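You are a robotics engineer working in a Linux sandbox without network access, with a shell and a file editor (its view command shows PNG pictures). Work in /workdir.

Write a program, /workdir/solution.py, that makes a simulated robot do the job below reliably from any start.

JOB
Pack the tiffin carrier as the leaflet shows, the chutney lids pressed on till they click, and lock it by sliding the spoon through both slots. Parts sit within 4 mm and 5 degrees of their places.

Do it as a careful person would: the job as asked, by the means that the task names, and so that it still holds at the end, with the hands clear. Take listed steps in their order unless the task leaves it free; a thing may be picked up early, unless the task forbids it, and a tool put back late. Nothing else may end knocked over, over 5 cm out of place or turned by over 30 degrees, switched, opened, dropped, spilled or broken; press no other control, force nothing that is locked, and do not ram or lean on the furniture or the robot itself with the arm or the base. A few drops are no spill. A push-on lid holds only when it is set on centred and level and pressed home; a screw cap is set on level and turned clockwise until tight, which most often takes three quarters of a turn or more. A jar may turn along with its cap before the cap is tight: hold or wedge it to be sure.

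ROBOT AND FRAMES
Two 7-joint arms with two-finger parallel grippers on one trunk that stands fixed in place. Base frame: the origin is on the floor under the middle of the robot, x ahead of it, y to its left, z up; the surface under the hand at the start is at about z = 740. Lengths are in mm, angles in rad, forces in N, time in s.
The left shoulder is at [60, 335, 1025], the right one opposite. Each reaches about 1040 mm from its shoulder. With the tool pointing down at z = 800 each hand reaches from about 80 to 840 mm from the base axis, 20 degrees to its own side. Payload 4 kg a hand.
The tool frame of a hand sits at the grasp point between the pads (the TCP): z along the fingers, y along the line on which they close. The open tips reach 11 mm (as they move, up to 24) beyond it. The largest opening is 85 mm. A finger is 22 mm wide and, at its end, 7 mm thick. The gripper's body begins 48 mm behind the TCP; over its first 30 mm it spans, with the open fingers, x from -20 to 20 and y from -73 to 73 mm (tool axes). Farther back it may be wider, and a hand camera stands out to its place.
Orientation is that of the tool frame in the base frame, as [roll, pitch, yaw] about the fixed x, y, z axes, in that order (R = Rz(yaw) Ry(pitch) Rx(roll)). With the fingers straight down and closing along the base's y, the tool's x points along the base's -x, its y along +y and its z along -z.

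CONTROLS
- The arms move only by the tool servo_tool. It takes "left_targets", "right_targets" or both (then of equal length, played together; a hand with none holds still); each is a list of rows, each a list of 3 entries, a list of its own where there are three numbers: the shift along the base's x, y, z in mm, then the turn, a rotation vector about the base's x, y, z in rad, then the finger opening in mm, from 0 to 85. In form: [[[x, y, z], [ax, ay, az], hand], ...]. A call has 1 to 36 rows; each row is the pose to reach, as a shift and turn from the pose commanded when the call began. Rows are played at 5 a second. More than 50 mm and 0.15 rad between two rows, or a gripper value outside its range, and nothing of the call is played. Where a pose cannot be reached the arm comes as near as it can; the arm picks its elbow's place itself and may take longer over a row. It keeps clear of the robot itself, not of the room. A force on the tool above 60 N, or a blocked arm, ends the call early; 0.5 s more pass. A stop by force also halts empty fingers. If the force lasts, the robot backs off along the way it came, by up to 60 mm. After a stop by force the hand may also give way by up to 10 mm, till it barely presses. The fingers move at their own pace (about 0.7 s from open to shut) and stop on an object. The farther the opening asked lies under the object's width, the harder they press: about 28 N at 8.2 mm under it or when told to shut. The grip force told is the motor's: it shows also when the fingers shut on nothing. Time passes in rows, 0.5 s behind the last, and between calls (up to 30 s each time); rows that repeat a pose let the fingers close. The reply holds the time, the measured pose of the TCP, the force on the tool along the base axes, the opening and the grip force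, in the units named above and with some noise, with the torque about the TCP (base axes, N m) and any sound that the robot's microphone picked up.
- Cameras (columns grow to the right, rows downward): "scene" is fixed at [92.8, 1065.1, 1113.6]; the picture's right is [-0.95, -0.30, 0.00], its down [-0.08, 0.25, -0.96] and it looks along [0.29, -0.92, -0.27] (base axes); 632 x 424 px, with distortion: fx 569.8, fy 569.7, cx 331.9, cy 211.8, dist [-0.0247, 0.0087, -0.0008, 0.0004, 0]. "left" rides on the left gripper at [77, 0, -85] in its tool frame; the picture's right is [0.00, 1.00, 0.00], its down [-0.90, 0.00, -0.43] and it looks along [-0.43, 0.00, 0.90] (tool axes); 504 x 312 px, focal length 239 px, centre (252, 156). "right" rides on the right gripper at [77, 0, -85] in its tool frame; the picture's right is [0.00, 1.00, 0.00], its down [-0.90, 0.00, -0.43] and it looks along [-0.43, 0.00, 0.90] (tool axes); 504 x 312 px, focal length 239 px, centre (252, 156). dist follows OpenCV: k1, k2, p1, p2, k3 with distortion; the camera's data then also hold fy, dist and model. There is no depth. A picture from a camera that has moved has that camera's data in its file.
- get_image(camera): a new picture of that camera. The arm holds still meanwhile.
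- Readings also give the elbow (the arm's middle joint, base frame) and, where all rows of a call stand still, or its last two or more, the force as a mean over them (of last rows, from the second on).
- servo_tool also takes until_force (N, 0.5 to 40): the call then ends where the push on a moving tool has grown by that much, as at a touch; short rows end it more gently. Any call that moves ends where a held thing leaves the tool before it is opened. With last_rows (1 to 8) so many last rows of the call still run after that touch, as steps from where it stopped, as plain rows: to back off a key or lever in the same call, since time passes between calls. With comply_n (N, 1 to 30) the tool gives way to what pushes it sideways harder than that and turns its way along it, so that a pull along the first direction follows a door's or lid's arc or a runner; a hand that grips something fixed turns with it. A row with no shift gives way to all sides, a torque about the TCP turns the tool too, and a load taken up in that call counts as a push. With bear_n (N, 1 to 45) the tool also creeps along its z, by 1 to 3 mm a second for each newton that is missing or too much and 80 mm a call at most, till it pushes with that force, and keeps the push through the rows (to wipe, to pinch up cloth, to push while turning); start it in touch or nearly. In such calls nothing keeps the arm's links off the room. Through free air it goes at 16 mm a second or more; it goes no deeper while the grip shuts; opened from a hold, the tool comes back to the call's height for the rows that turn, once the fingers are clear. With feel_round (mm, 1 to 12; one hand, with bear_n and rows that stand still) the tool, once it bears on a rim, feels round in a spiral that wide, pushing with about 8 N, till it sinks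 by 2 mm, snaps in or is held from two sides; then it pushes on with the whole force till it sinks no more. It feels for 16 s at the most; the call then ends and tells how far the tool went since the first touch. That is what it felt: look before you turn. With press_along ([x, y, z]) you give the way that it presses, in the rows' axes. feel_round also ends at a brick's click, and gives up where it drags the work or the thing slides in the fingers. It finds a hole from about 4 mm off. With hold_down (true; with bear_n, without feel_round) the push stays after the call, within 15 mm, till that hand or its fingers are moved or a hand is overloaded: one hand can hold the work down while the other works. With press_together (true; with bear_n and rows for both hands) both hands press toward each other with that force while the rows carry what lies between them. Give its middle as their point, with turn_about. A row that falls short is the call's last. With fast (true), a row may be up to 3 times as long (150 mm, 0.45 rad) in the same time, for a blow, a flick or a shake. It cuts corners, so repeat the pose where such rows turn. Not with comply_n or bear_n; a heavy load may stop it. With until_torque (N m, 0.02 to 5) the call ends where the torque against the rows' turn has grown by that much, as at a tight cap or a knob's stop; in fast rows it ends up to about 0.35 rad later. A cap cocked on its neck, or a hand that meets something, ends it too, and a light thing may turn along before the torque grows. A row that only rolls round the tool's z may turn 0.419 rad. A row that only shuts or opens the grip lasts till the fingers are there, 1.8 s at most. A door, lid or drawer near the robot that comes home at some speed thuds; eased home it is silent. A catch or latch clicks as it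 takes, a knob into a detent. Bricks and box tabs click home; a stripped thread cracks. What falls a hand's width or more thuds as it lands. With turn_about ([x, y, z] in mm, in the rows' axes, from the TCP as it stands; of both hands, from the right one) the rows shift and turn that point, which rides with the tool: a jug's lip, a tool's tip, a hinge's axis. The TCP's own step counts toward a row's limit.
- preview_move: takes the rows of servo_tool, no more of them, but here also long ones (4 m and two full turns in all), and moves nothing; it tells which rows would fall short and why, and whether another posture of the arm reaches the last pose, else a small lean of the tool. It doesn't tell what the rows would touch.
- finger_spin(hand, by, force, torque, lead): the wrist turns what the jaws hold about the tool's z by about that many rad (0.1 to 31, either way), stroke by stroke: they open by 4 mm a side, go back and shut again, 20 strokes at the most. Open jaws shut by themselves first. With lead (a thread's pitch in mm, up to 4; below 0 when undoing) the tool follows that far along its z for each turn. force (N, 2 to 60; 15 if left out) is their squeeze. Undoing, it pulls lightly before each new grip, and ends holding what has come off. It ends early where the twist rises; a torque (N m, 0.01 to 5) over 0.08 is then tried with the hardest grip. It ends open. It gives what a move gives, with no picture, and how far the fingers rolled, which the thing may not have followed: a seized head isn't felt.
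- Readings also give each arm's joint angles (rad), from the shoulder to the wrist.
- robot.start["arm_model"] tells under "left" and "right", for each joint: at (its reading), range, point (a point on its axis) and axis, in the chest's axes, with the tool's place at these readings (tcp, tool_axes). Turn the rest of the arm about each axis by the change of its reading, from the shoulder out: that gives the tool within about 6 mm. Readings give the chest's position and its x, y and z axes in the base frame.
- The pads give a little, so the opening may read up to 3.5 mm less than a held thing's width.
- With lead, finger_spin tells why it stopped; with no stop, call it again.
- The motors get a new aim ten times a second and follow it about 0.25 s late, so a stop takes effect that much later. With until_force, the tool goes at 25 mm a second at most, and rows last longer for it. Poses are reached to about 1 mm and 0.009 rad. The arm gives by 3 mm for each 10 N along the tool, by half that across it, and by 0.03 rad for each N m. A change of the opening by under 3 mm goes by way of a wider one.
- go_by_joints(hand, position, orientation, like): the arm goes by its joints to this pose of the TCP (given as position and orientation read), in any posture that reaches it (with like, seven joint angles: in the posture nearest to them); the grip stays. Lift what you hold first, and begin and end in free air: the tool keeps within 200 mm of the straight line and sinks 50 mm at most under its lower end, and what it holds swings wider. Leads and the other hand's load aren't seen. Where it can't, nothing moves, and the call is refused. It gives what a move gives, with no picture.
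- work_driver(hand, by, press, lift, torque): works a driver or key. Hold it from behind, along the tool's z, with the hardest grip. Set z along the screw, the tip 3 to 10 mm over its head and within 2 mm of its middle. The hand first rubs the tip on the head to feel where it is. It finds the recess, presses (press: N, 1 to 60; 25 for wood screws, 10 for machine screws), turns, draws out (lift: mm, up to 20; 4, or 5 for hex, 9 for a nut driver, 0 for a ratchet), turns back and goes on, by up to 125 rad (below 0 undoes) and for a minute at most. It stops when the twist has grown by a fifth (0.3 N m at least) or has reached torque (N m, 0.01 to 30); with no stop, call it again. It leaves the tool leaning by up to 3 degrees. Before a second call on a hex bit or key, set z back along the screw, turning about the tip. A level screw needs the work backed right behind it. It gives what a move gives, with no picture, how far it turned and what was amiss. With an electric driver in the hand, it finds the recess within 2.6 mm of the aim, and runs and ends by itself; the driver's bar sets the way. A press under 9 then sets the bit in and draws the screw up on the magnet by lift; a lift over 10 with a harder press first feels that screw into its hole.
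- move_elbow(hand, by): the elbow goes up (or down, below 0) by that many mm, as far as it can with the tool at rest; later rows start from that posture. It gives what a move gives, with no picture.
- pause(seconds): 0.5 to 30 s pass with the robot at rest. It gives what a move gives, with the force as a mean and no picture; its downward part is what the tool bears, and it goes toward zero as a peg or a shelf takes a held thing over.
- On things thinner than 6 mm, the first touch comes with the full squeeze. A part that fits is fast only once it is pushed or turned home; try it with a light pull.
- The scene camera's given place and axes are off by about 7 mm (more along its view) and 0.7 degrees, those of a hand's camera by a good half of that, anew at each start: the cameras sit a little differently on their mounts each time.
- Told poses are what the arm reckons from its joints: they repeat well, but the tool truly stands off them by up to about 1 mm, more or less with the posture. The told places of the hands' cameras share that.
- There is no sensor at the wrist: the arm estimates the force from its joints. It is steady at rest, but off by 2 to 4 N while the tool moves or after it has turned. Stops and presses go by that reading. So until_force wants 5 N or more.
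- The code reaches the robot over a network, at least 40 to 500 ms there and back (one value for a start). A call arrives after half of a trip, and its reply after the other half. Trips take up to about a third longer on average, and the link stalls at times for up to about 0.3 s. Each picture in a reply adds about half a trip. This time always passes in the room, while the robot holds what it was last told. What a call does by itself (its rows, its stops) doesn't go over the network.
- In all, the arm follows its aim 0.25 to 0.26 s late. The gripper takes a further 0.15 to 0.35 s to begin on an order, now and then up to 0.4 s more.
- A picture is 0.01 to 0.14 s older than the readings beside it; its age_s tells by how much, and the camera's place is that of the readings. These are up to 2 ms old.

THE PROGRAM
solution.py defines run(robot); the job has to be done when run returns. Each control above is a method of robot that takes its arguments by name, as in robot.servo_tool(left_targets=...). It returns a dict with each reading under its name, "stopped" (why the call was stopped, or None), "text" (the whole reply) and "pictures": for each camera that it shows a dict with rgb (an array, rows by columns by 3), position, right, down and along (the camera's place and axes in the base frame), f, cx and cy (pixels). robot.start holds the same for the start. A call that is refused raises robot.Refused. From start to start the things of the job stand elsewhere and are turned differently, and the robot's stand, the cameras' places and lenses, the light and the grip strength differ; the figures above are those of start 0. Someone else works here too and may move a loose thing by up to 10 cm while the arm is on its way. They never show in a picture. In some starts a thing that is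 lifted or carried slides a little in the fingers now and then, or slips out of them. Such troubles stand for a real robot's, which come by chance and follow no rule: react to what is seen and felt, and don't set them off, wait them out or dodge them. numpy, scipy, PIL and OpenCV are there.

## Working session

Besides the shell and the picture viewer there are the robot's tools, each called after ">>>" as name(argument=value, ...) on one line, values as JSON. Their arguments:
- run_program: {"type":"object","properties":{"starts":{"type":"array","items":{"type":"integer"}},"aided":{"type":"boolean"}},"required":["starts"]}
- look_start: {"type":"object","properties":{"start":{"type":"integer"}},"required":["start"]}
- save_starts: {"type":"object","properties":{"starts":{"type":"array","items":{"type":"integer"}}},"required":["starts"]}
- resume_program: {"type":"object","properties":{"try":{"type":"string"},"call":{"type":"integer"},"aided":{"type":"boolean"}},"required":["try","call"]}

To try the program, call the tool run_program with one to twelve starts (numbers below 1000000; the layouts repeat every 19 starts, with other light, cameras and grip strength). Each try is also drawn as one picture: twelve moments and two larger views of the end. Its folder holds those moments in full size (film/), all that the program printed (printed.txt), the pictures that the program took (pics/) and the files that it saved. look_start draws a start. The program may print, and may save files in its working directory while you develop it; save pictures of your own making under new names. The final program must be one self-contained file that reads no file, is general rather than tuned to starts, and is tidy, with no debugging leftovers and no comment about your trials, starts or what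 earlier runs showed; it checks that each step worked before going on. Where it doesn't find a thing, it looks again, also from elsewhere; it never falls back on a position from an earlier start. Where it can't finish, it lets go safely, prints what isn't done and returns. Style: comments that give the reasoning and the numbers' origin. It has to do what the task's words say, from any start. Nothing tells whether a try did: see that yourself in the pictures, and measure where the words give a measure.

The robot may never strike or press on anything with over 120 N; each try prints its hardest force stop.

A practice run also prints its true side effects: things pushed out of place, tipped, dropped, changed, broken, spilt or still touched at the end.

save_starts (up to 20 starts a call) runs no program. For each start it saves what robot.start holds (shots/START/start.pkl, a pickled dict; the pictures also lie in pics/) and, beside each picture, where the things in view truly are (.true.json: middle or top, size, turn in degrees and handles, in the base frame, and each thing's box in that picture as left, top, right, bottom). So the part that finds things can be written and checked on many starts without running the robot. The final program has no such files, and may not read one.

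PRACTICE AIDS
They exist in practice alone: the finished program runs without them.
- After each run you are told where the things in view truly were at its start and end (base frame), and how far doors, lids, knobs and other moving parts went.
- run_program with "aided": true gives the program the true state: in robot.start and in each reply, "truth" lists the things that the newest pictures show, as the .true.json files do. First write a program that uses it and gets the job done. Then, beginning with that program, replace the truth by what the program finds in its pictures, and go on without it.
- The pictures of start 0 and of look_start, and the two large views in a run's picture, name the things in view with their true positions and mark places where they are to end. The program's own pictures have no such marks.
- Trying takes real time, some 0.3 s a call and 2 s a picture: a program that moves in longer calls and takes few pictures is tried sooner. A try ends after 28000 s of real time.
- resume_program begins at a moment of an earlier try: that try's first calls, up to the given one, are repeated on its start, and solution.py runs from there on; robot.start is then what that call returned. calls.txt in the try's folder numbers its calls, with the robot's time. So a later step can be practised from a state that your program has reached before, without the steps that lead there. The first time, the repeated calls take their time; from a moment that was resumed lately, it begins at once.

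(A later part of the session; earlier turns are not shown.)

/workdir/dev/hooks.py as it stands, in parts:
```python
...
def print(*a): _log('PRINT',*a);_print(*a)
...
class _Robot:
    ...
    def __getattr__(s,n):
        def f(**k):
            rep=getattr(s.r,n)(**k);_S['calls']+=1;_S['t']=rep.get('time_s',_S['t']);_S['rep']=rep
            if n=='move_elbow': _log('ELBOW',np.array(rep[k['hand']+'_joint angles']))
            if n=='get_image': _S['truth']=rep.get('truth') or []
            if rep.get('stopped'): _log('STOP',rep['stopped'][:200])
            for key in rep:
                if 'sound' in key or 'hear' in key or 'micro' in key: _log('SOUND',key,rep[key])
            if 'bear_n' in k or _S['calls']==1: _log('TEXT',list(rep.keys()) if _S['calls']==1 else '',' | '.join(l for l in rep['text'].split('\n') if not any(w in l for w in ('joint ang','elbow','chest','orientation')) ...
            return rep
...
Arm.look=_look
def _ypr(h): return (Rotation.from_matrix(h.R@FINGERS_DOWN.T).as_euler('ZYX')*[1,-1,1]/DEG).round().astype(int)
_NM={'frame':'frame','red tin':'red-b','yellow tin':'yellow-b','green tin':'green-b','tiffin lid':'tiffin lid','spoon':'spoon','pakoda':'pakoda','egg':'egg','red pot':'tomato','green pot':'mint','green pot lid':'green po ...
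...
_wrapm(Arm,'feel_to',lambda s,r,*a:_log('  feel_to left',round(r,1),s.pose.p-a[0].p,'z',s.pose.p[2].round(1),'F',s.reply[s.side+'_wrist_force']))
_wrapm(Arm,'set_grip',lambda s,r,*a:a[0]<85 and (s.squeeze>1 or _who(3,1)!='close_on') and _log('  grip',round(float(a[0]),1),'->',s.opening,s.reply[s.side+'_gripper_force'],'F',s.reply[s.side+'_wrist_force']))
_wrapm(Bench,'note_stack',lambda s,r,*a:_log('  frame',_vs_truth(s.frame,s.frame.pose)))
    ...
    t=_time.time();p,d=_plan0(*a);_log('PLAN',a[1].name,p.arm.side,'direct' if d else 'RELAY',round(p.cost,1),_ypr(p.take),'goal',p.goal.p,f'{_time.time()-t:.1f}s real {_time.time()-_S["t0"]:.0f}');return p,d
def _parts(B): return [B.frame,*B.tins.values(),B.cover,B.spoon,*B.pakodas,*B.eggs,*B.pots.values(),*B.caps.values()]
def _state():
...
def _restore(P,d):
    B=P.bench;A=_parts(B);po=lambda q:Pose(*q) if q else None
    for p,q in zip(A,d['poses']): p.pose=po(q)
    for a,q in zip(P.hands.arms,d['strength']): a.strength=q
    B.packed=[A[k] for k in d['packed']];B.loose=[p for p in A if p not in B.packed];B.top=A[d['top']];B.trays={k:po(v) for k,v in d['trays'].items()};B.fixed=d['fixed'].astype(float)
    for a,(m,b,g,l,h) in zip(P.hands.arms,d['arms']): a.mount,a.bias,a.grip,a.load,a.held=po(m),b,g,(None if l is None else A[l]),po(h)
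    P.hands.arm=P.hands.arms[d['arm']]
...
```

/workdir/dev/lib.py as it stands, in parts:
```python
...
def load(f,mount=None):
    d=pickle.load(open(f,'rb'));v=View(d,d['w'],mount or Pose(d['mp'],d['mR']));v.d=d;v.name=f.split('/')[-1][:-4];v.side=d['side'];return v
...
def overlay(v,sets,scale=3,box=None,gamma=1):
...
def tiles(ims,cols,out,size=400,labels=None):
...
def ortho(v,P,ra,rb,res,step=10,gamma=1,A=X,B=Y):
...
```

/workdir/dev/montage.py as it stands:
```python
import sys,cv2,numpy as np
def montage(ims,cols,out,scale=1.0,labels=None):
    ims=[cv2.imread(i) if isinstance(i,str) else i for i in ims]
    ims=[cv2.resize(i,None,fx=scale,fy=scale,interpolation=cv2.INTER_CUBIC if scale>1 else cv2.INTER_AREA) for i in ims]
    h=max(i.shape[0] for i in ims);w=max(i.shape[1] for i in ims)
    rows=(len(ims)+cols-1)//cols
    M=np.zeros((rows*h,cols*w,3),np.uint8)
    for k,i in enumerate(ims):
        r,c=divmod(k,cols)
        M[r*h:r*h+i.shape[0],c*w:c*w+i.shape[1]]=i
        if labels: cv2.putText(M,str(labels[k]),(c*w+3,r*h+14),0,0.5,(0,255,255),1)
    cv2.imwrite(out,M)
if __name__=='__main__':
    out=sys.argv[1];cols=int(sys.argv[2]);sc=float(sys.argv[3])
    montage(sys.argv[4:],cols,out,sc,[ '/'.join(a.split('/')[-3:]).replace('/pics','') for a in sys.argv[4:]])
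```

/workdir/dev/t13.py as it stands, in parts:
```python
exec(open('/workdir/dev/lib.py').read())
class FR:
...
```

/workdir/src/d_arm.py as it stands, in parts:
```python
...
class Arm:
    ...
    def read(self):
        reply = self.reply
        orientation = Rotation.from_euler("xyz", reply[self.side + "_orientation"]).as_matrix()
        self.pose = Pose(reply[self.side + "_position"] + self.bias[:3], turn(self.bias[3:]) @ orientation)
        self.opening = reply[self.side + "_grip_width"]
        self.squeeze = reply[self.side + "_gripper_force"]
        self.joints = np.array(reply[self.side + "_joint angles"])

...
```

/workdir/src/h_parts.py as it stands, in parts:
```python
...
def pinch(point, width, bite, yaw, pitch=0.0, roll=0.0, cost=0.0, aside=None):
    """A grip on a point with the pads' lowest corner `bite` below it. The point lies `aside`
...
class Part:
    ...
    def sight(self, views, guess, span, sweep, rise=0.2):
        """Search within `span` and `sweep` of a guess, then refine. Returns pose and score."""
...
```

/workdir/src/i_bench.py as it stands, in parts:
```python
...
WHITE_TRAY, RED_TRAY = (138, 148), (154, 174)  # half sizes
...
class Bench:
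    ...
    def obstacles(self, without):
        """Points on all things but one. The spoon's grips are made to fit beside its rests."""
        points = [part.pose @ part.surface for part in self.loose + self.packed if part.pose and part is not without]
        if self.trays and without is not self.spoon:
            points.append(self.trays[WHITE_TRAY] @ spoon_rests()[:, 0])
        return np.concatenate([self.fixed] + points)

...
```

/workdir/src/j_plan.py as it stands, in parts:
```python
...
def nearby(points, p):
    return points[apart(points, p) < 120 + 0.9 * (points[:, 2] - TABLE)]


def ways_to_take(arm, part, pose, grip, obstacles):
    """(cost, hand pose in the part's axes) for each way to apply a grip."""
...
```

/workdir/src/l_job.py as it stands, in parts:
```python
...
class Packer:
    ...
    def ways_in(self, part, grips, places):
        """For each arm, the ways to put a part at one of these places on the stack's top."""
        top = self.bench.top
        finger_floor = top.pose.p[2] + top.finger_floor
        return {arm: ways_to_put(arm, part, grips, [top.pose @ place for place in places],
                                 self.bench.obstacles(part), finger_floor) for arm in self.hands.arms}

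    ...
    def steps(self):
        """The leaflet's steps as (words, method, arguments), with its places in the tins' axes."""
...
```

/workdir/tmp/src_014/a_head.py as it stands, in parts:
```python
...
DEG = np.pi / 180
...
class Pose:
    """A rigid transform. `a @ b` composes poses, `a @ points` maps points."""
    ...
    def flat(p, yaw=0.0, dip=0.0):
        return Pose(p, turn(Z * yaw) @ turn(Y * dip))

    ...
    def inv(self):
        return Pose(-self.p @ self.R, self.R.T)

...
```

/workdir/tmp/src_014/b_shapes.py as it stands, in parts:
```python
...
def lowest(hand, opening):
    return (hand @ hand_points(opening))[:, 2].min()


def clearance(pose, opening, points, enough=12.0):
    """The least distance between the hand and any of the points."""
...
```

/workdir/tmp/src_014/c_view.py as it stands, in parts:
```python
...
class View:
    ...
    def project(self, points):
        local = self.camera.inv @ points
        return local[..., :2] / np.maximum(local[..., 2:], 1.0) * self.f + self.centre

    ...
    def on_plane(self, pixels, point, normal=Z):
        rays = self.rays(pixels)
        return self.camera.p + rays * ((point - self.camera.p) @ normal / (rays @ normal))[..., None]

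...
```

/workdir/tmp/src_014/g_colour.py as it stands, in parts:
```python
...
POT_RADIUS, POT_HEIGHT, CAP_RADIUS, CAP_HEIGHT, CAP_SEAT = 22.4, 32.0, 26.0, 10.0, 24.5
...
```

>>> run_program(starts=[52,53,57,58,59,60,61,62,63,64,66,67], aided=true)

```text
start 52: the program ran to its end; ended at 1383 s after 750 calls; force stops 0; side effects: none; picture: runs/015_start52/film.png
truly, at the start (base frame, mm): tiffin frame middle [455.0, 217.0, 845.0], turned -87.0 degrees; red-banded tin middle [497.0, 411.0, 772.0], turned -90.0 degrees; yellow-banded tin middle [347.0, 580.0, 772.0], turned -90.0 degrees; green-banded tin middle [347.0, 410.0, 772.0], turned -90.0 degrees; fried pakoda middle [567.0, 269.0, 752.0], turned -87.0 degrees; fried pakoda middle [443.0, -263.0, 752.0], turned 173.0 degrees; fried pakoda middle [272.0, 30.0, 752.0], turned -140.0 degrees; fried pakoda middle [625.0, -105.0, 752.0], turned -100.0 degrees; fried pakoda middle [403.0, 7.0, 756.0], turned 178.0 degrees; fried pakoda middle [401.0, -142.0, 756.0], turned 102.0 degrees; hard-boiled egg middle [345.0, -142.0, 764.0], turned -90.0 degrees; hard-boiled egg middle [351.0, -258.0, 760.0], turned 130.0 degrees; mint chutney pot middle [317.0, 165.0, 756.0], turned 129.0 degrees; tomato chutney pot middle [407.0, -70.0, 760.0], turned 65.0 degrees; tiffin lid middle [497.0, 581.0, 755.0], turned -90.0 degrees; locking spoon middle [551.0, -43.0, 757.0], turned -90.0 degrees
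truly, at the end (base frame, mm): tiffin frame middle [454.0, 218.0, 845.0], turned -85.0 degrees; red-banded tin middle [454.0, 219.0, 774.0], turned -84.0 degrees; yellow-banded tin middle [454.0, 218.0, 826.0], turned -85.0 degrees; green-banded tin middle [453.0, 219.0, 878.0], turned -84.0 degrees; mint chutney pot middle [450.0, 251.0, 872.0], turned 136.0 degrees; tomato chutney pot middle [456.0, 189.0, 872.0], turned 70.0 degrees; tiffin lid middle [497.0, 581.0, 755.0], turned -90.0 degrees; locking spoon middle [551.0, -43.0, 757.0], turned -90.0 degrees; green pot lid middle [478.0, -165.0, 749.0], turned -101.0 degrees; red pot lid middle [492.0, -80.0, 749.0], turned -90.0 degrees; folded yellow t-shirt middle [483.0, -509.0, 770.0], turned -89.0 degrees; red tray middle [422.0, 495.0, 746.0], turned -90.0 degrees; folded yellow t-shirt middle [487.0, -505.0, 750.0], turned -91.0 degrees
no way to grip and place the green pot lid
no way to grip and place the green pot lid
no way to grip and place the green pot lid
no way to grip and place the green pot lid
no way to grip and place the green pot lid
no way to grip and place the green pot lid
Not done: lid on the green pot, lid on the red pot, tiffin lid on top, spoon through the slots, spoon pushed home
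sim 1382.8 real 2329 pics 134

start 53: the program ran to its end; ended at 1010 s after 479 calls; force stops 0; side effects: none; picture: runs/015_start53/film.png
truly, at the start (base frame, mm): tiffin frame middle [527.0, 162.0, 845.0], turned -87.0 degrees; red-banded tin middle [574.0, 370.0, 772.0], turned -90.0 degrees; yellow-banded tin middle [424.0, 540.0, 772.0], turned -90.0 degrees; green-banded tin middle [424.0, 370.0, 772.0], turned -90.0 degrees; fried pakoda middle [366.0, 221.0, 752.0], turned -2.0 degrees; fried pakoda middle [331.0, -188.0, 752.0], turned 117.0 degrees; fried pakoda middle [469.0, -203.0, 756.0], turned 46.0 degrees; fried pakoda middle [737.0, -181.0, 752.0], turned 125.0 degrees; fried pakoda middle [453.0, -43.0, 756.0], turned 178.0 degrees; fried pakoda middle [351.0, -308.0, 752.0], turned -145.0 degrees; hard-boiled egg middle [384.0, 21.0, 764.0], turned -146.0 degrees; hard-boiled egg middle [539.0, -312.0, 760.0], turned 13.0 degrees; mint chutney pot middle [339.0, 104.0, 756.0], turned 14.0 degrees; tomato chutney pot middle [485.0, 28.0, 760.0], turned 23.0 degrees; tiffin lid middle [574.0, 540.0, 755.0], turned -90.0 degrees; locking spoon middle [601.0, -94.0, 757.0], turned -90.0 degrees
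truly, at the end (base frame, mm): tiffin frame middle [527.0, 162.0, 845.0], turned -87.0 degrees; red-banded tin middle [526.0, 161.0, 774.0], turned -86.0 degrees; yellow-banded tin middle [424.0, 540.0, 772.0], turned -90.0 degrees; green-banded tin middle [424.0, 370.0, 772.0], turned -90.0 degrees; fried pakoda middle [331.0, -188.0, 752.0], turned 117.0 degrees; fried pakoda middle [469.0, -203.0, 756.0], turned 46.0 degrees; fried pakoda middle [501.0, 196.0, 764.0], turned -54.0 degrees; fried pakoda middle [549.0, 125.0, 764.0], turned 122.0 degrees; fried pakoda middle [508.0, 123.0, 764.0], turned -113.0 degrees; hard-boiled egg middle [384.0, 21.0, 764.0], turned -146.0 degrees; hard-boiled egg middle [539.0, -312.0, 760.0], turned 13.0 degrees; mint chutney pot middle [339.0, 104.0, 756.0], turned 14.0 degrees; tomato chutney pot middle [485.0, 28.0, 760.0], turned 23.0 degrees; tiffin lid middle [574.0, 540.0, 755.0], turned -90.0 degrees; locking spoon middle [601.0, -94.0, 757.0], turned -90.0 degrees; green pot lid middle [536.0, -215.0, 749.0], turned 90.0 degrees
no way to grip and place the pakoda
no way to grip and place the pakoda
no way to grip and place the pakoda
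no way to grip and place the pakoda
no way to grip and place the pakoda
no way to grip and place the pakoda
Not done: pakodas in it, yellow tin on it, eggs in it, green tin on it, chutney pots in it, lid on the green pot, lid on the red pot, tiffin lid on top, spoon through the slots, spoon pushed home
sim 1009.8 real 1738 pics 89

start 57: the program ran to its end; ended at 2037 s after 980 calls; force stops 0; side effects: none; picture: runs/015_start57/film.png
truly, at the start (base frame, mm): tiffin frame middle [383.0, 121.0, 845.0], turned 9.0 degrees; red-banded tin middle [474.0, 320.0, 772.0], turned -90.0 degrees; yellow-banded tin middle [324.0, 490.0, 772.0], turned -90.0 degrees; green-banded tin middle [324.0, 320.0, 772.0], turned -90.0 degrees; fried pakoda middle [249.0, 191.0, 752.0], turned -59.0 degrees; fried pakoda middle [219.0, -120.0, 752.0], turned 81.0 degrees; fried pakoda middle [570.0, -154.0, 752.0], turned -3.0 degrees; fried pakoda middle [313.0, -73.0, 756.0], turned 120.0 degrees; fried pakoda middle [257.0, 85.0, 752.0], turned 91.0 degrees; fried pakoda middle [271.0, -16.0, 756.0], turned -101.0 degrees; hard-boiled egg middle [526.0, -372.0, 760.0], turned 33.0 degrees; hard-boiled egg middle [247.0, -362.0, 760.0], turned -73.0 degrees; mint chutney pot middle [433.0, -24.0, 760.0], turned -147.0 degrees; tomato chutney pot middle [437.0, -107.0, 760.0], turned -90.0 degrees; tiffin lid middle [474.0, 490.0, 755.0], turned -90.0 degrees; locking spoon middle [501.0, -144.0, 757.0], turned -90.0 degrees
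truly, at the end (base frame, mm): tiffin frame middle [383.0, 121.0, 845.0], turned 9.0 degrees; red-banded tin middle [383.0, 123.0, 774.0], turned -170.0 degrees; yellow-banded tin middle [384.0, 122.0, 826.0], turned -171.0 degrees; green-banded tin middle [384.0, 121.0, 878.0], turned -171.0 degrees; tiffin lid middle [383.0, 122.0, 913.0], turned -170.0 degrees; locking spoon middle [365.0, 118.0, 925.0], turned -171.0 degrees; folded yellow t-shirt middle [433.0, -609.0, 770.0], turned -89.0 degrees; folded yellow t-shirt middle [437.0, -605.0, 750.0], turned -91.0 degrees; red tray middle [399.0, 405.0, 746.0], turned -90.0 degrees
the right hand did not get there: it fell short
the right hand did not get there: it fell short
sim 2036.8 real 3371 pics 155

start 58: the program ran to its end; ended at 2035 s after 960 calls; force stops 0; side effects: none; picture: runs/015_start58/film.png
truly, at the start (base frame, mm): tiffin frame middle [488.0, 157.0, 845.0], turned -94.0 degrees; red-banded tin middle [524.0, 370.0, 772.0], turned -90.0 degrees; yellow-banded tin middle [374.0, 540.0, 772.0], turned -90.0 degrees; green-banded tin middle [374.0, 370.0, 772.0], turned -90.0 degrees; fried pakoda middle [341.0, 17.0, 756.0], turned -90.0 degrees; fried pakoda middle [400.0, -297.0, 752.0], turned 21.0 degrees; fried pakoda middle [277.0, 68.0, 752.0], turned 155.0 degrees; fried pakoda middle [369.0, -135.0, 756.0], turned -8.0 degrees; fried pakoda middle [312.0, 133.0, 752.0], turned 143.0 degrees; fried pakoda middle [274.0, -111.0, 752.0], turned -172.0 degrees; hard-boiled egg middle [416.0, -60.0, 764.0], turned -61.0 degrees; hard-boiled egg middle [667.0, -259.0, 760.0], turned 170.0 degrees; mint chutney pot middle [613.0, -131.0, 756.0],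 turned -123.0 degrees; tomato chutney pot middle [419.0, 17.0, 760.0], turned 115.0 degrees; tiffin lid middle [524.0, 540.0, 755.0], turned -90.0 degrees; locking spoon middle [551.0, -93.0, 757.0], turned -90.0 degrees
truly, at the end (base frame, mm): tiffin frame middle [488.0, 157.0, 845.0], turned -94.0 degrees; red-banded tin middle [524.0, 370.0, 772.0], turned -90.0 degrees; yellow-banded tin middle [374.0, 540.0, 772.0], turned -90.0 degrees; green-banded tin middle [374.0, 370.0, 772.0], turned -90.0 degrees; fried pakoda middle [342.0, 18.0, 756.0], turned -90.0 degrees; fried pakoda middle [491.0, -42.0, 756.0], turned 158.0 degrees; fried pakoda middle [277.0, 68.0, 752.0], turned 155.0 degrees; fried pakoda middle [369.0, -135.0, 756.0], turned -8.0 degrees; fried pakoda middle [312.0, 133.0, 752.0], turned 143.0 degrees; fried pakoda middle [274.0, -111.0, 752.0], turned -172.0 degrees; hard-boiled egg middle [416.0, -60.0, 764.0], turned -61.0 degrees; hard-boiled egg middle [667.0, -259.0, 760.0], turned 170.0 degrees; mint chutney pot middle [613.0, -131.0, 756.0], turned -123.0 degrees; tomato chutney pot middle [419.0, 17.0, 760.0], turned 115.0 degrees; tiffin lid middle [524.0, 540.0, 755.0], turned -90.0 degrees; locking spoon middle [551.0, -93.0, 757.0], turned -90.0 degrees
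sim 2035.4 real 3056 pics 131

start 59: the program ran to its end; ended at 2073 s after 1048 calls; force stops 0; side effects: none; picture: runs/015_start59/film.png
truly, at the start (base frame, mm): tiffin frame middle [459.0, 270.0, 845.0], turned -90.0 degrees; red-banded tin middle [505.0, 463.0, 772.0], turned -89.0 degrees; yellow-banded tin middle [352.0, 631.0, 772.0], turned -89.0 degrees; green-banded tin middle [355.0, 461.0, 772.0], turned -89.0 degrees; fried pakoda middle [251.0, 144.0, 752.0], turned -54.0 degrees; fried pakoda middle [305.0, -199.0, 752.0], turned 94.0 degrees; fried pakoda middle [572.0, 281.0, 752.0], turned 157.0 degrees; fried pakoda middle [322.0, 324.0, 752.0], turned 113.0 degrees; fried pakoda middle [403.0, 57.0, 756.0], turned 178.0 degrees; fried pakoda middle [349.0, 7.0, 756.0], turned 155.0 degrees; hard-boiled egg middle [574.0, -172.0, 760.0], turned -166.0 degrees; hard-boiled egg middle [480.0, 43.0, 764.0], turned -137.0 degrees; mint chutney pot middle [273.0, 31.0, 756.0], turned -116.0 degrees; tomato chutney pot middle [308.0, 242.0, 756.0], turned 20.0 degrees; tiffin lid middle [502.0, 633.0, 755.0], turned -89.0 degrees; locking spoon middle [551.0, 6.0, 757.0], turned -90.0 degrees
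truly, at the end (base frame, mm): tiffin frame middle [459.0, 270.0, 845.0], turned -90.0 degrees; red-banded tin middle [505.0, 463.0, 772.0], turned -89.0 degrees; yellow-banded tin middle [352.0, 631.0, 772.0], turned -89.0 degrees; green-banded tin middle [355.0, 461.0, 772.0], turned -89.0 degrees; fried pakoda middle [251.0, 144.0, 752.0], turned -54.0 degrees; fried pakoda middle [402.0, -3.0, 756.0], turned 155.0 degrees; fried pakoda middle [572.0, 281.0, 752.0], turned 157.0 degrees; fried pakoda middle [322.0, 324.0, 752.0], turned 113.0 degrees; fried pakoda middle [403.0, 57.0, 756.0], turned 178.0 degrees; fried pakoda middle [349.0, 7.0, 756.0], turned 155.0 degrees; hard-boiled egg middle [574.0, -172.0, 760.0], turned -166.0 degrees; hard-boiled egg middle [480.0, 43.0, 764.0], turned -137.0 degrees; mint chutney pot middle [273.0, 31.0, 756.0], turned -116.0 degrees; tomato chutney pot middle [308.0, 242.0, 756.0], turned 20.0 degrees; tiffin lid middle [502.0, 633.0, 755.0], turned -89.0 degrees; locking spoon middle [551.0, 6.0, 757.0], turned -90.0 degrees
sim 2072.5 real 3230 pics 143

start 60: the program ran to its end; ended at 1733 s after 993 calls; force stops 0; side effects: none; picture: runs/015_start60/film.png
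truly, at the start (base frame, mm): tiffin frame middle [513.0, 226.0, 845.0], turned -101.0 degrees; red-banded tin middle [574.0, 420.0, 772.0], turned -90.0 degrees; yellow-banded tin middle [424.0, 590.0, 772.0], turned -90.0 degrees; green-banded tin middle [424.0, 420.0, 772.0], turned -90.0 degrees; fried pakoda middle [370.0, 259.0, 752.0], turned 160.0 degrees; fried pakoda middle [321.0, -115.0, 752.0], turned -12.0 degrees; fried pakoda middle [328.0, 52.0, 752.0], turned 143.0 degrees; fried pakoda middle [657.0, -38.0, 752.0], turned 22.0 degrees; fried pakoda middle [453.0, 7.0, 756.0], turned 178.0 degrees; fried pakoda middle [457.0, 78.0, 756.0], turned 155.0 degrees; hard-boiled egg middle [573.0, -263.0, 760.0], turned -128.0 degrees; hard-boiled egg middle [401.0, -135.0, 764.0], turned -102.0 degrees; mint chutney pot middle [368.0, 167.0, 756.0], turned 130.0 degrees; tomato chutney pot middle [537.0, -7.0, 760.0], turned -90.0 degrees; tiffin lid middle [574.0, 590.0, 755.0], turned -90.0 degrees; locking spoon middle [601.0, -44.0, 757.0], turned -90.0 degrees
truly, at the end (base frame, mm): tiffin frame middle [513.0, 226.0, 845.0], turned -101.0 degrees; red-banded tin middle [513.0, 226.0, 774.0], turned -101.0 degrees; yellow-banded tin middle [514.0, 227.0, 826.0], turned -101.0 degrees; green-banded tin middle [514.0, 226.0, 878.0], turned -101.0 degrees; tiffin lid middle [512.0, 225.0, 913.0], turned -101.0 degrees; locking spoon middle [510.0, 208.0, 925.0], turned -102.0 degrees; folded yellow t-shirt middle [533.0, -509.0, 770.0], turned -89.0 degrees; red tray middle [499.0, 505.0, 746.0], turned -90.0 degrees; folded yellow t-shirt middle [537.0, -505.0, 750.0], turned -91.0 degrees
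sim 1732.7 real 2865 pics 156

start 61: the program ran to its end; ended at 2070 s after 934 calls; force stops 0; side effects: none; picture: runs/015_start61/film.png
truly, at the start (base frame, mm): tiffin frame middle [420.0, 116.0, 845.0], turned -91.0 degrees; red-banded tin middle [470.0, 310.0, 772.0], turned -90.0 degrees; yellow-banded tin middle [319.0, 479.0, 772.0], turned -90.0 degrees; green-banded tin middle [320.0, 309.0, 772.0], turned -90.0 degrees; fried pakoda middle [369.0, -364.0, 752.0], turned -179.0 degrees; fried pakoda middle [541.0, 27.0, 752.0], turned -108.0 degrees; fried pakoda middle [280.0, 90.0, 752.0], turned -91.0 degrees; fried pakoda middle [578.0, -139.0, 752.0], turned -12.0 degrees; hard-boiled egg middle [229.0, -263.0, 760.0], turned -66.0 degrees; hard-boiled egg middle [445.0, -344.0, 760.0], turned -8.0 degrees; mint chutney pot middle [577.0, -214.0, 756.0], turned -55.0 degrees; tomato chutney pot middle [223.0, -107.0, 756.0], turned -163.0 degrees; tiffin lid middle [469.0, 480.0, 755.0], turned -90.0 degrees; locking spoon middle [501.0, -143.0, 757.0], turned -90.0 degrees; green pot lid middle [438.0, -217.0, 749.0], turned -87.0 degrees; red pot lid middle [425.0, -143.0, 749.0], turned 12.0 degrees
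truly, at the end (base frame, mm): tiffin frame middle [420.0, 116.0, 845.0], turned -91.0 degrees; red-banded tin middle [470.0, 310.0, 772.0], turned -90.0 degrees; yellow-banded tin middle [319.0, 479.0, 772.0], turned -90.0 degrees; green-banded tin middle [320.0, 309.0, 772.0], turned -90.0 degrees; fried pakoda middle [433.0, -58.0, 756.0], turned -2.0 degrees; fried pakoda middle [332.0, -119.0, 756.0], turned -55.0 degrees; fried pakoda middle [235.0, 172.0, 752.0], turned 166.0 degrees; fried pakoda middle [541.0, 27.0, 752.0], turned -108.0 degrees; fried pakoda middle [387.0, -78.0, 754.0], turned -152.0 degrees; fried pakoda middle [578.0, -139.0, 752.0], turned -12.0 degrees; hard-boiled egg middle [229.0, -263.0, 760.0], turned -66.0 degrees; hard-boiled egg middle [445.0, -344.0, 760.0], turned -8.0 degrees; mint chutney pot middle [577.0, -214.0, 756.0], turned -55.0 degrees; tomato chutney pot middle [223.0, -107.0, 756.0], turned -163.0 degrees; tiffin lid middle [469.0, 480.0, 755.0], turned -90.0 degrees; locking spoon middle [501.0, -143.0, 757.0], turned -90.0 degrees
sim 2069.9 real 3086 pics 124

start 62: the program ran to its end; ended at 2076 s after 924 calls; force stops 0; side effects: none; picture: runs/015_start62/film.png
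truly, at the start (base frame, mm): tiffin frame middle [573.0, 219.0, 845.0], turned -94.0 degrees; red-banded tin middle [574.0, 420.0, 772.0], turned -90.0 degrees; yellow-banded tin middle [424.0, 590.0, 772.0], turned -90.0 degrees; green-banded tin middle [424.0, 420.0, 772.0], turned -90.0 degrees; fried pakoda middle [402.0, 212.0, 752.0], turned -150.0 degrees; fried pakoda middle [471.0, -241.0, 752.0], turned 123.0 degrees; fried pakoda middle [383.0, 65.0, 756.0], turned -16.0 degrees; fried pakoda middle [476.0, -87.0, 756.0], turned 6.0 degrees; fried pakoda middle [331.0, 282.0, 752.0], turned 103.0 degrees; fried pakoda middle [465.0, 8.0, 756.0], turned 160.0 degrees; hard-boiled egg middle [679.0, -54.0, 760.0], turned -57.0 degrees; hard-boiled egg middle [361.0, -261.0, 760.0], turned 45.0 degrees; mint chutney pot middle [525.0, 78.0, 760.0], turned 146.0 degrees; tomato chutney pot middle [542.0, -239.0, 756.0], turned -2.0 degrees; tiffin lid middle [574.0, 590.0, 755.0], turned -90.0 degrees; locking spoon middle [601.0, -43.0, 757.0], turned -90.0 degrees
truly, at the end (base frame, mm): tiffin frame middle [573.0, 219.0, 845.0], turned -94.0 degrees; red-banded tin middle [574.0, 420.0, 772.0], turned -90.0 degrees; yellow-banded tin middle [424.0, 590.0, 772.0], turned -90.0 degrees; green-banded tin middle [424.0, 420.0, 772.0], turned -90.0 degrees; fried pakoda middle [402.0, 212.0, 752.0], turned -150.0 degrees; fried pakoda middle [554.0, -10.0, 756.0], turned 28.0 degrees; fried pakoda middle [383.0, 65.0, 756.0], turned -16.0 degrees; fried pakoda middle [476.0, -87.0, 756.0], turned 6.0 degrees; fried pakoda middle [331.0, 282.0, 752.0], turned 103.0 degrees; fried pakoda middle [438.0, -209.0, 750.0], turned -97.0 degrees; hard-boiled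 egg middle [679.0, -54.0, 760.0], turned -57.0 degrees; hard-boiled egg middle [361.0, -261.0, 760.0], turned 45.0 degrees; mint chutney pot middle [525.0, 78.0, 760.0], turned 146.0 degrees; tomato chutney pot middle [542.0, -239.0, 756.0], turned -2.0 degrees; tiffin lid middle [574.0, 590.0, 755.0], turned -90.0 degrees; locking spoon middle [601.0, -43.0, 757.0], turned -90.0 degrees
sim 2075.8 real 3145 pics 126

start 63: the program ran to its end; ended at 2041 s after 832 calls; force stops 0; side effects: none; picture: runs/015_start63/film.png
truly, at the start (base frame, mm): tiffin frame middle [558.0, 176.0, 845.0], turned -95.0 degrees; red-banded tin middle [598.0, 365.0, 772.0], turned -91.0 degrees; yellow-banded tin middle [450.0, 537.0, 772.0], turned -91.0 degrees; green-banded tin middle [448.0, 367.0, 772.0], turned -91.0 degrees; fried pakoda middle [676.0, 178.0, 752.0], turned -8.0 degrees; fried pakoda middle [419.0, -6.0, 756.0], turned 70.0 degrees; fried pakoda middle [404.0, 91.0, 752.0], turned 84.0 degrees; fried pakoda middle [585.0, -68.0, 756.0], turned 48.0 degrees; fried pakoda middle [418.0, 222.0, 752.0], turned -138.0 degrees; fried pakoda middle [726.0, -139.0, 752.0], turned 78.0 degrees; hard-boiled egg middle [510.0, -185.0, 764.0], turned 98.0 degrees; hard-boiled egg middle [413.0, -268.0, 760.0], turned -117.0 degrees; mint chutney pot middle [356.0, -116.0, 756.0], turned 18.0 degrees; tomato chutney pot middle [504.0, -303.0, 756.0], turned -10.0 degrees; tiffin lid middle [600.0, 535.0, 755.0], turned -91.0 degrees; locking spoon middle [651.0, -94.0, 757.0], turned -90.0 degrees
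truly, at the end (base frame, mm): tiffin frame middle [558.0, 176.0, 845.0], turned -95.0 degrees; red-banded tin middle [598.0, 365.0, 772.0], turned -91.0 degrees; yellow-banded tin middle [450.0, 537.0, 772.0], turned -91.0 degrees; green-banded tin middle [448.0, 367.0, 772.0], turned -91.0 degrees; fried pakoda middle [676.0, 178.0, 752.0], turned -8.0 degrees; fried pakoda middle [419.0, -6.0, 756.0], turned 70.0 degrees; fried pakoda middle [404.0, 91.0, 752.0], turned 84.0 degrees; fried pakoda middle [585.0, -68.0, 756.0], turned 48.0 degrees; fried pakoda middle [526.0, -37.0, 754.0], turned -68.0 degrees; fried pakoda middle [471.0, -91.0, 754.0], turned -83.0 degrees; hard-boiled egg middle [510.0, -185.0, 764.0], turned 98.0 degrees; hard-boiled egg middle [413.0, -268.0, 760.0], turned -117.0 degrees; mint chutney pot middle [356.0, -116.0, 756.0], turned 18.0 degrees; tomato chutney pot middle [504.0, -303.0, 756.0], turned -10.0 degrees; tiffin lid middle [600.0, 535.0, 755.0], turned -91.0 degrees; locking spoon middle [651.0, -94.0, 757.0], turned -90.0 degrees
sim 2040.5 real 2923 pics 118

start 64: the program ran to its end; ended at 1718 s after 946 calls; force stops 0; side effects: none; picture: runs/015_start64/film.png
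truly, at the start (base frame, mm): tiffin frame middle [463.0, 228.0, 845.0], turned -90.0 degrees; red-banded tin middle [524.0, 420.0, 772.0], turned -90.0 degrees; yellow-banded tin middle [374.0, 590.0, 772.0], turned -90.0 degrees; green-banded tin middle [374.0, 420.0, 772.0], turned -90.0 degrees; fried pakoda middle [575.0, 173.0, 752.0], turned -53.0 degrees; fried pakoda middle [259.0, 278.0, 752.0], turned 140.0 degrees; fried pakoda middle [400.0, -247.0, 752.0], turned 110.0 degrees; fried pakoda middle [441.0, 0.0, 756.0], turned 123.0 degrees; fried pakoda middle [346.0, 232.0, 752.0], turned -70.0 degrees; fried pakoda middle [344.0, -304.0, 752.0], turned -84.0 degrees; hard-boiled egg middle [345.0, -142.0, 764.0], turned -90.0 degrees; hard-boiled egg middle [363.0, -65.0, 764.0], turned -116.0 degrees; mint chutney pot middle [274.0, 23.0, 756.0], turned -136.0 degrees; tomato chutney pot middle [280.0, 197.0, 756.0], turned -165.0 degrees; tiffin lid middle [524.0, 590.0, 755.0], turned -90.0 degrees; locking spoon middle [551.0, -43.0, 757.0], turned -90.0 degrees
truly, at the end (base frame, mm): tiffin frame middle [463.0, 228.0, 845.0], turned -90.0 degrees; red-banded tin middle [465.0, 227.0, 774.0], turned -90.0 degrees; yellow-banded tin middle [464.0, 228.0, 826.0], turned -89.0 degrees; green-banded tin middle [464.0, 226.0, 878.0], turned -89.0 degrees; tiffin lid middle [463.0, 227.0, 913.0], turned -90.0 degrees; locking spoon middle [464.0, 207.0, 925.0], turned -90.0 degrees; folded yellow t-shirt middle [483.0, -509.0, 770.0], turned -89.0 degrees; red tray middle [449.0, 505.0, 746.0], turned -90.0 degrees; folded yellow t-shirt middle [487.0, -505.0, 750.0], turned -91.0 degrees
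the fingers did not close on the pakoda
sim 1717.4 real 2998 pics 158

start 66: the program ran to its end; ended at 1976 s after 957 calls; force stops 0; side effects: none; picture: runs/015_start66/film.png
truly, at the start (base frame, mm): tiffin frame middle [406.0, 211.0, 845.0], turned -96.0 degrees; red-banded tin middle [474.0, 420.0, 772.0], turned -90.0 degrees; yellow-banded tin middle [324.0, 590.0, 772.0], turned -90.0 degrees; green-banded tin middle [324.0, 420.0, 772.0], turned -90.0 degrees; fried pakoda middle [291.0, 67.0, 756.0], turned -90.0 degrees; fried pakoda middle [439.0, -253.0, 752.0], turned -14.0 degrees; fried pakoda middle [218.0, -27.0, 752.0], turned -167.0 degrees; fried pakoda middle [364.0, 20.0, 756.0], turned -147.0 degrees; fried pakoda middle [633.0, -39.0, 752.0], turned 87.0 degrees; fried pakoda middle [227.0, -91.0, 752.0], turned 126.0 degrees; hard-boiled egg middle [227.0, -174.0, 761.0], turned 9.0 degrees; hard-boiled egg middle [367.0, -142.0, 764.0], turned -90.0 degrees; mint chutney pot middle [360.0, -254.0, 756.0], turned -79.0 degrees; tomato chutney pot middle [279.0, 215.0, 756.0], turned 14.0 degrees; tiffin lid middle [474.0, 590.0, 755.0], turned -90.0 degrees; locking spoon middle [501.0, -43.0, 757.0], turned -90.0 degrees
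truly, at the end (base frame, mm): tiffin frame middle [406.0, 211.0, 845.0], turned -96.0 degrees; red-banded tin middle [405.0, 211.0, 774.0], turned -96.0 degrees; yellow-banded tin middle [405.0, 209.0, 826.0], turned -96.0 degrees; green-banded tin middle [406.0, 209.0, 878.0], turned -95.0 degrees; tiffin lid middle [406.0, 211.0, 913.0], turned -96.0 degrees; locking spoon middle [403.0, 190.0, 925.0], turned -95.0 degrees; folded yellow t-shirt middle [433.0, -509.0, 770.0], turned -89.0 degrees; folded yellow t-shirt middle [437.0, -505.0, 750.0], turned -91.0 degrees; red tray middle [399.0, 505.0, 746.0], turned -90.0 degrees
the pakoda slipped out of the fingers
the pakoda slipped out of the fingers
sim 1976.2 real 3264 pics 154

start 67: the program ran to its end; ended at 1885 s after 947 calls; force stops 0; side effects: none; picture: runs/015_start67/film.png
truly, at the start (base frame, mm): tiffin frame middle [491.0, 220.0, 845.0], turned 111.0 degrees; red-banded tin middle [569.0, 422.0, 772.0], turned -90.0 degrees; yellow-banded tin middle [419.0, 592.0, 772.0], turned -90.0 degrees; green-banded tin middle [419.0, 422.0, 772.0], turned -90.0 degrees; fried pakoda middle [348.0, 288.0, 752.0], turned 37.0 degrees; fried pakoda middle [467.0, -144.0, 756.0], turned 90.0 degrees; fried pakoda middle [542.0, -132.0, 756.0], turned -95.0 degrees; fried pakoda middle [323.0, 7.0, 752.0], turned -40.0 degrees; fried pakoda middle [630.0, 258.0, 752.0], turned 69.0 degrees; fried pakoda middle [414.0, -70.0, 756.0], turned -38.0 degrees; hard-boiled egg middle [395.0, -142.0, 764.0], turned -90.0 degrees; hard-boiled egg middle [680.0, -63.0, 760.0], turned -73.0 degrees; mint chutney pot middle [526.0, 79.0, 760.0], turned -5.0 degrees; tomato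 chutney pot middle [398.0, -253.0, 756.0], turned -166.0 degrees; tiffin lid middle [569.0, 592.0, 755.0], turned -90.0 degrees; locking spoon middle [601.0, -44.0, 757.0], turned -90.0 degrees
truly, at the end (base frame, mm): tiffin frame middle [491.0, 220.0, 845.0], turned 111.0 degrees; red-banded tin middle [492.0, 220.0, 774.0], turned -69.0 degrees; yellow-banded tin middle [491.0, 220.0, 826.0], turned -69.0 degrees; green-banded tin middle [490.0, 220.0, 878.0], turned -69.0 degrees; tiffin lid middle [490.0, 218.0, 913.0], turned -69.0 degrees; locking spoon middle [498.0, 202.0, 925.0], turned -69.0 degrees; folded yellow t-shirt middle [533.0, -509.0, 770.0], turned -89.0 degrees; red tray middle [494.0, 507.0, 746.0], turned -90.0 degrees; folded yellow t-shirt middle [537.0, -505.0, 750.0], turned -91.0 degrees
the pakoda slipped out of the fingers
sim 1885.0 real 3211 pics 154
```

```bash
cd /workdir; cp -r src tmp/src_015; cat > dev/st.py <<'E'
exec(open('/workdir/dev/lib.py').read())
class _R:
    Refused=RuntimeError
    start={s+k:v for s in('left','right') for k,v in {'_position':np.zeros(3),'_orientation':np.zeros(3),'_grip_width':85,'_gripper_force':0,'_joint angles':np.zeros(7)}.items()}
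_h=open('/workdir/dev/hooks.py').read();exec(_h[_h.index('def _parts'):_h.index('_init0=')]);exec(_h[_h.index('def _ypr'):_h.index('_NM=')])
def at(run,n):
    v=load(glob.glob(f'/workdir/runs/{run}/v{n:03d}*')[0]);P=Packer(_R());_restore(P,v.d['state']);return P,P.bench,v
E
for r in 52 53; do grep -m1 -B4 "no way" runs/015_start$r/log.txt | cut -c1-150; done; grep -B2 "fell short" runs/015_start57/log.txt | cut -c1-150; for r in 52 57 60 64 66 67; do grep "REL red" runs/015_start$r/log.txt | tail -1 | cut -d']' -f2 | sed 's/|[^)]*//g'; done; grep -c NUDGED runs/015_start{52,57,60,64,66,67}/log.txt | cut -d: -f2 | xargs
```

```text
1048s c574 REL green tin [453.0, 219.0, 878.0] -84.0 0 (-0.1,0.4 -140d t0|-0.4,-0.5 90) (-1.9,-0.2 154d t0|-1.5,0.4 90)
1057s c580 look v098_l_look_at__look [ 468.8 -133.7  870.4] [105 -26   0] w 85.2 q3 -0.1
1057s c580   sight green pot lid 0.76 [ 477.8 -163.1  744. ] yaw -0.0 tilt 0.0 moved [0.3 2.5 0. ] [-0. -0. -0.] 
1057s c580 INSPECTED green pot lid 
1057s c580 PRINT no way to grip and place the green pot lid
502s c258 REL red tin [526.0, 161.0, 774.0] -86.0 0 (0.3,1.1 -2d t0|0.9,0.8 1) (-0.1,-1.3 -1d t0|0.8,-1.4 0) (0.0,-1.2 2d t0|0.0,-1.0 7) (-1.0,0.5 3d 
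515s c263 look v046_l_look_at__look [ 459.9 -171.9  875.1] [105 -26   0] w 84.7 q3 -0.2
515s c263   sight pakoda 0.80 [ 467.6 -206.   744. ] yaw 51.6 tilt 0.0 moved [-1.6 -2.3  0. ] [-0.   0.   5.9] err [-1.4 -3.   0. ] yaw 5.6 ttilt 0 di
515s c263 INSPECTED pakoda err [-1.4 -3.   0. ] yaw 5.6 ttilt 0 dip 0.0
515s c263 PRINT no way to grip and place the pakoda
1246s c546   feel_to left 0.5 [-0.4 -0.1  0.2] z 776.9 F [0.0, -0.6, -0.4]
1248s c547   grip 46.4 -> 52.8 17.3 F [0.2, -1.2, -0.8]
1258s c552 PRINT the right hand did not get there: it fell short
--
1272s c558   grip 62.8 -> 63.4 0.0 F [-0.9, 0.0, -1.5]
1280s c562 ELBOW [ 2.6 -0.2  2.2  1.6  0.1  1.4 -1. ]
1286s c566 PRINT the right hand did not get there: it fell short
 -86.0 0 (-0.9,-1.9 -1d t0) (0.5,0.4 -5d t0) (0.3,1.1 2d t0) (-1.0,-1.8 -1d t0) (0.9,-0.1 -6d t0) (1.0,-1.1 0d t0)
 -170.0 0 (0.9,2.7 -3d t0) (1.9,-0.7 -1d t0) (-0.5,2.6 -14d t0) (-0.5,-2.6 -1d t0) (0.6,-0.6 2d t0) (-1.2,2.7 7d t0)
 -101.0 0 (-0.3,3.3 1d t0) (-0.3,-0.5 9d t0) (-1.3,-1.7 -6d t0) (-0.3,-0.5 -1d t0) (1.0,1.0 4d t0) (0.7,0.4 6d t0)
 -89.0 0 (0.5,1.1 -1d t0) (-0.4,-0.1 -0d t0) (-1.0,-1.9 -1d t0) (-0.9,0.8 1d t0) (0.0,2.8 3d t0) (2.0,0.2 -5d t0)
 -96.0 0 (0.5,0.3 5d t0) (1.0,1.6 -2d t0) (2.3,-0.5 -0d t0) (-6.4,-0.0 -41d t136) (-0.4,1.5 3d t0) (0.3,-0.5 3d t0)
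 -69.0 0 (1.0,-0.4 -1d t0) (-1.6,0.0 -0d t0) (-3.9,0.7 6d t0) (-0.7,1.2 5d t0) (0.7,-0.7 1d t0) (-3.2,-0.5 4d t0)
4 11 13 6 7 11
```

```bash
cd /workdir && cat > dev/t39.py <<'E'
exec(open('dev/st.py').read())
P,B,v=at('015_start52',98);cap=B.caps['green'];pot=B.pots['green']
places=[Pose(B.top.pose.inv @ pot.pose.p + CAP_SEAT * Z)];puts=P.ways_in(cap,cap.grips,places);print([[round(e[0],1) for e in p] for p in puts.values()],places[0].p)
O=B.obstacles(cap)
for a in P.hands.arms: print([round(min(c for c,_ in ways_to_take(a,cap,cap.pose,g,O)),1) for g in cap.grips])
print([round(lowest(cap.pose@g.hand,g.width),2) for g in cap.grips])
h=B.top.pose@places[0];print([round(clearance(h@s@cap.grips[0].hand,57,O),1) for s in cap.spins])
P,B,v2=at('015_start53',46);print([(p.pose.p.round(),round(p.pose.yaw/DEG)) for p in B.pakodas],B.frame.pose.p)
S=P.steps()[1][2];part=[p for p in B.pakodas if p in B.loose][0]
for b in S: print([[round(float(e[0]),1) for e in p[:2]] for p in P.ways_in(part,part.grips,b.places).values()])
tiles([overlay(v,[],1),overlay(v2,[],1)],2,'tmp/a.png',(504,312))
E
python dev/t39.py | sed 's/np.float64//g'; grep -B12 -m1 "fell short" runs/015_start57/log.txt | grep "PLAN\|look\|ELB" | cut -c1-150; grep -A9 -m1 "fell short" runs/015_start57/log.txt | cut -c1-130
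```

```text
[[(2.4), (4.3), (4.3), (7.0), (7.0)], [(7.0), (7.0)]] [-32.44  -0.46  30.48]
[inf, inf, inf, inf, inf]
[inf, inf, inf, inf, inf]
[(745.5), (745.5), (745.5), (745.5), (745.5)]
[(0.9), (0.0), (0.0), (0.0), (0.0), (0.0), (0.0), (0.0), (0.0), (0.0), (0.0), (5.4), (0.9), (0.0), (0.0), (0.0), (0.0), (0.0), (0.0), (0.0), (0.0), (0.0), (0.0), (5.4)]
[(array([546., 197., 752.]), 64), (array([ 469., -204.,  744.]), 46), (array([548., 123., 752.]), 124), (array([508., 121., 752.]), -112), (array([500., 194., 752.]), -49), (array([ 331., -190.,  740.]), 116)] [525.67 160.53 740.  ]
[[24.0, 24.0], [40.4, 40.4]]
[[21.2, 21.2], [21.2, 21.2]]
[[25.8, 25.8], [25.8, 25.8]]
[[24.0, 24.0], []]
[[12.1, 12.1], [29.8, 29.8]]
[[12.1, 12.1], [12.1, 12.1]]
1234s c539 PLAN egg right direct 7.3 [-70  16   0] goal [360.6 116.1 825.5] 0.0s real 1953
1238s c541 ELBOW [ 2.3 -0.4  2.5  2.3  0.2  0.8  0.7]
1242s c545 look v088_r_hover__look [ 248.1 -368.6  826.8] [-141    9  -19] w 70.1 q3 2.6
1258s c552 PRINT the right hand did not get there: it fell short
1265s c555 ELBOW [ 2.1 -0.5  2.2  2.3  0.4  0.9  0.5]
1270s c557 STOP stopped in row 13 (right hand): the force on the tool changed by as much as was asked; the commanded pose now lies
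1270s c557   feel_to left 0.5 [ 0.5  0.  -0.1] z 776.9 F [-1.2, -0.6, -1.4]
1272s c558   grip 62.8 -> 63.4 0.0 F [-0.9, 0.0, -1.5]
1280s c562 ELBOW [ 2.6 -0.2  2.2  1.6  0.1  1.4 -1. ]
1286s c566 PRINT the right hand did not get there: it fell short
1296s c570 ELBOW [ 3.  -0.1  2.6  1.6  0.1  1.4 -0.9]
1302s c575 look v089_r_overview__look [ 417.7  -64.9 1070.2] [-180  -25    0] w 85.1 q3 1.9
1307s c578 look v090_r_overview__look [ 417.2 -345.  1069.7] [180 -26   0] w 85.1 q3 2.8
```

View /workdir/tmp/a.png

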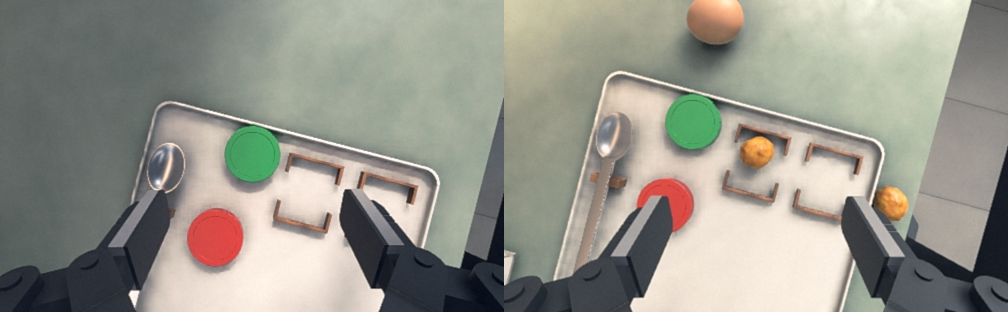

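```bash
cd /workdir && cat > dev/t39.py <<'E'
exec(open('dev/st.py').read())
ims=[]
for run,n in(('015_start52',98),('015_start53',46),('014_start17',136)):
    P,B,v=at(run,n);cap=B.caps['green'];cap.pose=cap.sight([v],cap.pose,10,0)[0];T=B.trays[WHITE_TRAY];print((T.inv@cap.pose.p))
    O=nearby(B.obstacles(cap),cap.pose.p);best=[]
    for bite,aside,roll,pitch in itertools.product((4.5,1),(0,4,-4),(0,),(0,)):
        g=pinch(6*Z,52,bite,0,pitch*DEG,roll*DEG,aside=aside)
        c=[(round(clearance(Pose.flat(cap.pose.p,T.yaw+y*DEG)@g.hand,52,O),1),y) for y in range(0,180,3)];best.append((bite,aside,*max(c)))
    print(np.array(best).tolist())
    F=Pose.flat(cap.pose.p+10*Z,T.yaw);im=ortho(v,F,(-90,60),(-50,70),1/2.5,0)
    for q in F.inv@v.on_plane(v.project(O),F.p): cv2.circle(im,(int((q[0]+90)*2.5),int((q[1]+50)*2.5)),1,(255,0,0),-1)
    ims.append(im)
cv2.imwrite('tmp/a.png',np.hstack(ims))
E
python dev/t39.py
```

```text
[  38.13 -119.46    3.95]
[[4.5, 0.0, 0.0, 177.0], [4.5, 4.0, 0.8, 63.0], [4.5, -4.0, 0.0, 177.0], [1.0, 0.0, 0.1, 90.0], [1.0, 4.0, 1.1, 60.0], [1.0, -4.0, 0.1, 90.0]]
[  45.45 -121.9     3.7 ]
[[4.5, 0.0, 1.5, 90.0], [4.5, 4.0, 2.6, 69.0], [4.5, -4.0, 1.5, 90.0], [1.0, 0.0, 1.5, 90.0], [1.0, 4.0, 2.6, 69.0], [1.0, -4.0, 1.5, 90.0]]
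[  36.32 -118.07    3.81]
[[4.5, 0.0, 0.0, 177.0], [4.5, 4.0, 1.1, 60.0], [4.5, -4.0, 0.0, 177.0], [1.0, 0.0, 0.0, 177.0], [1.0, 4.0, 1.6, 57.0], [1.0, -4.0, 0.0, 177.0]]
```

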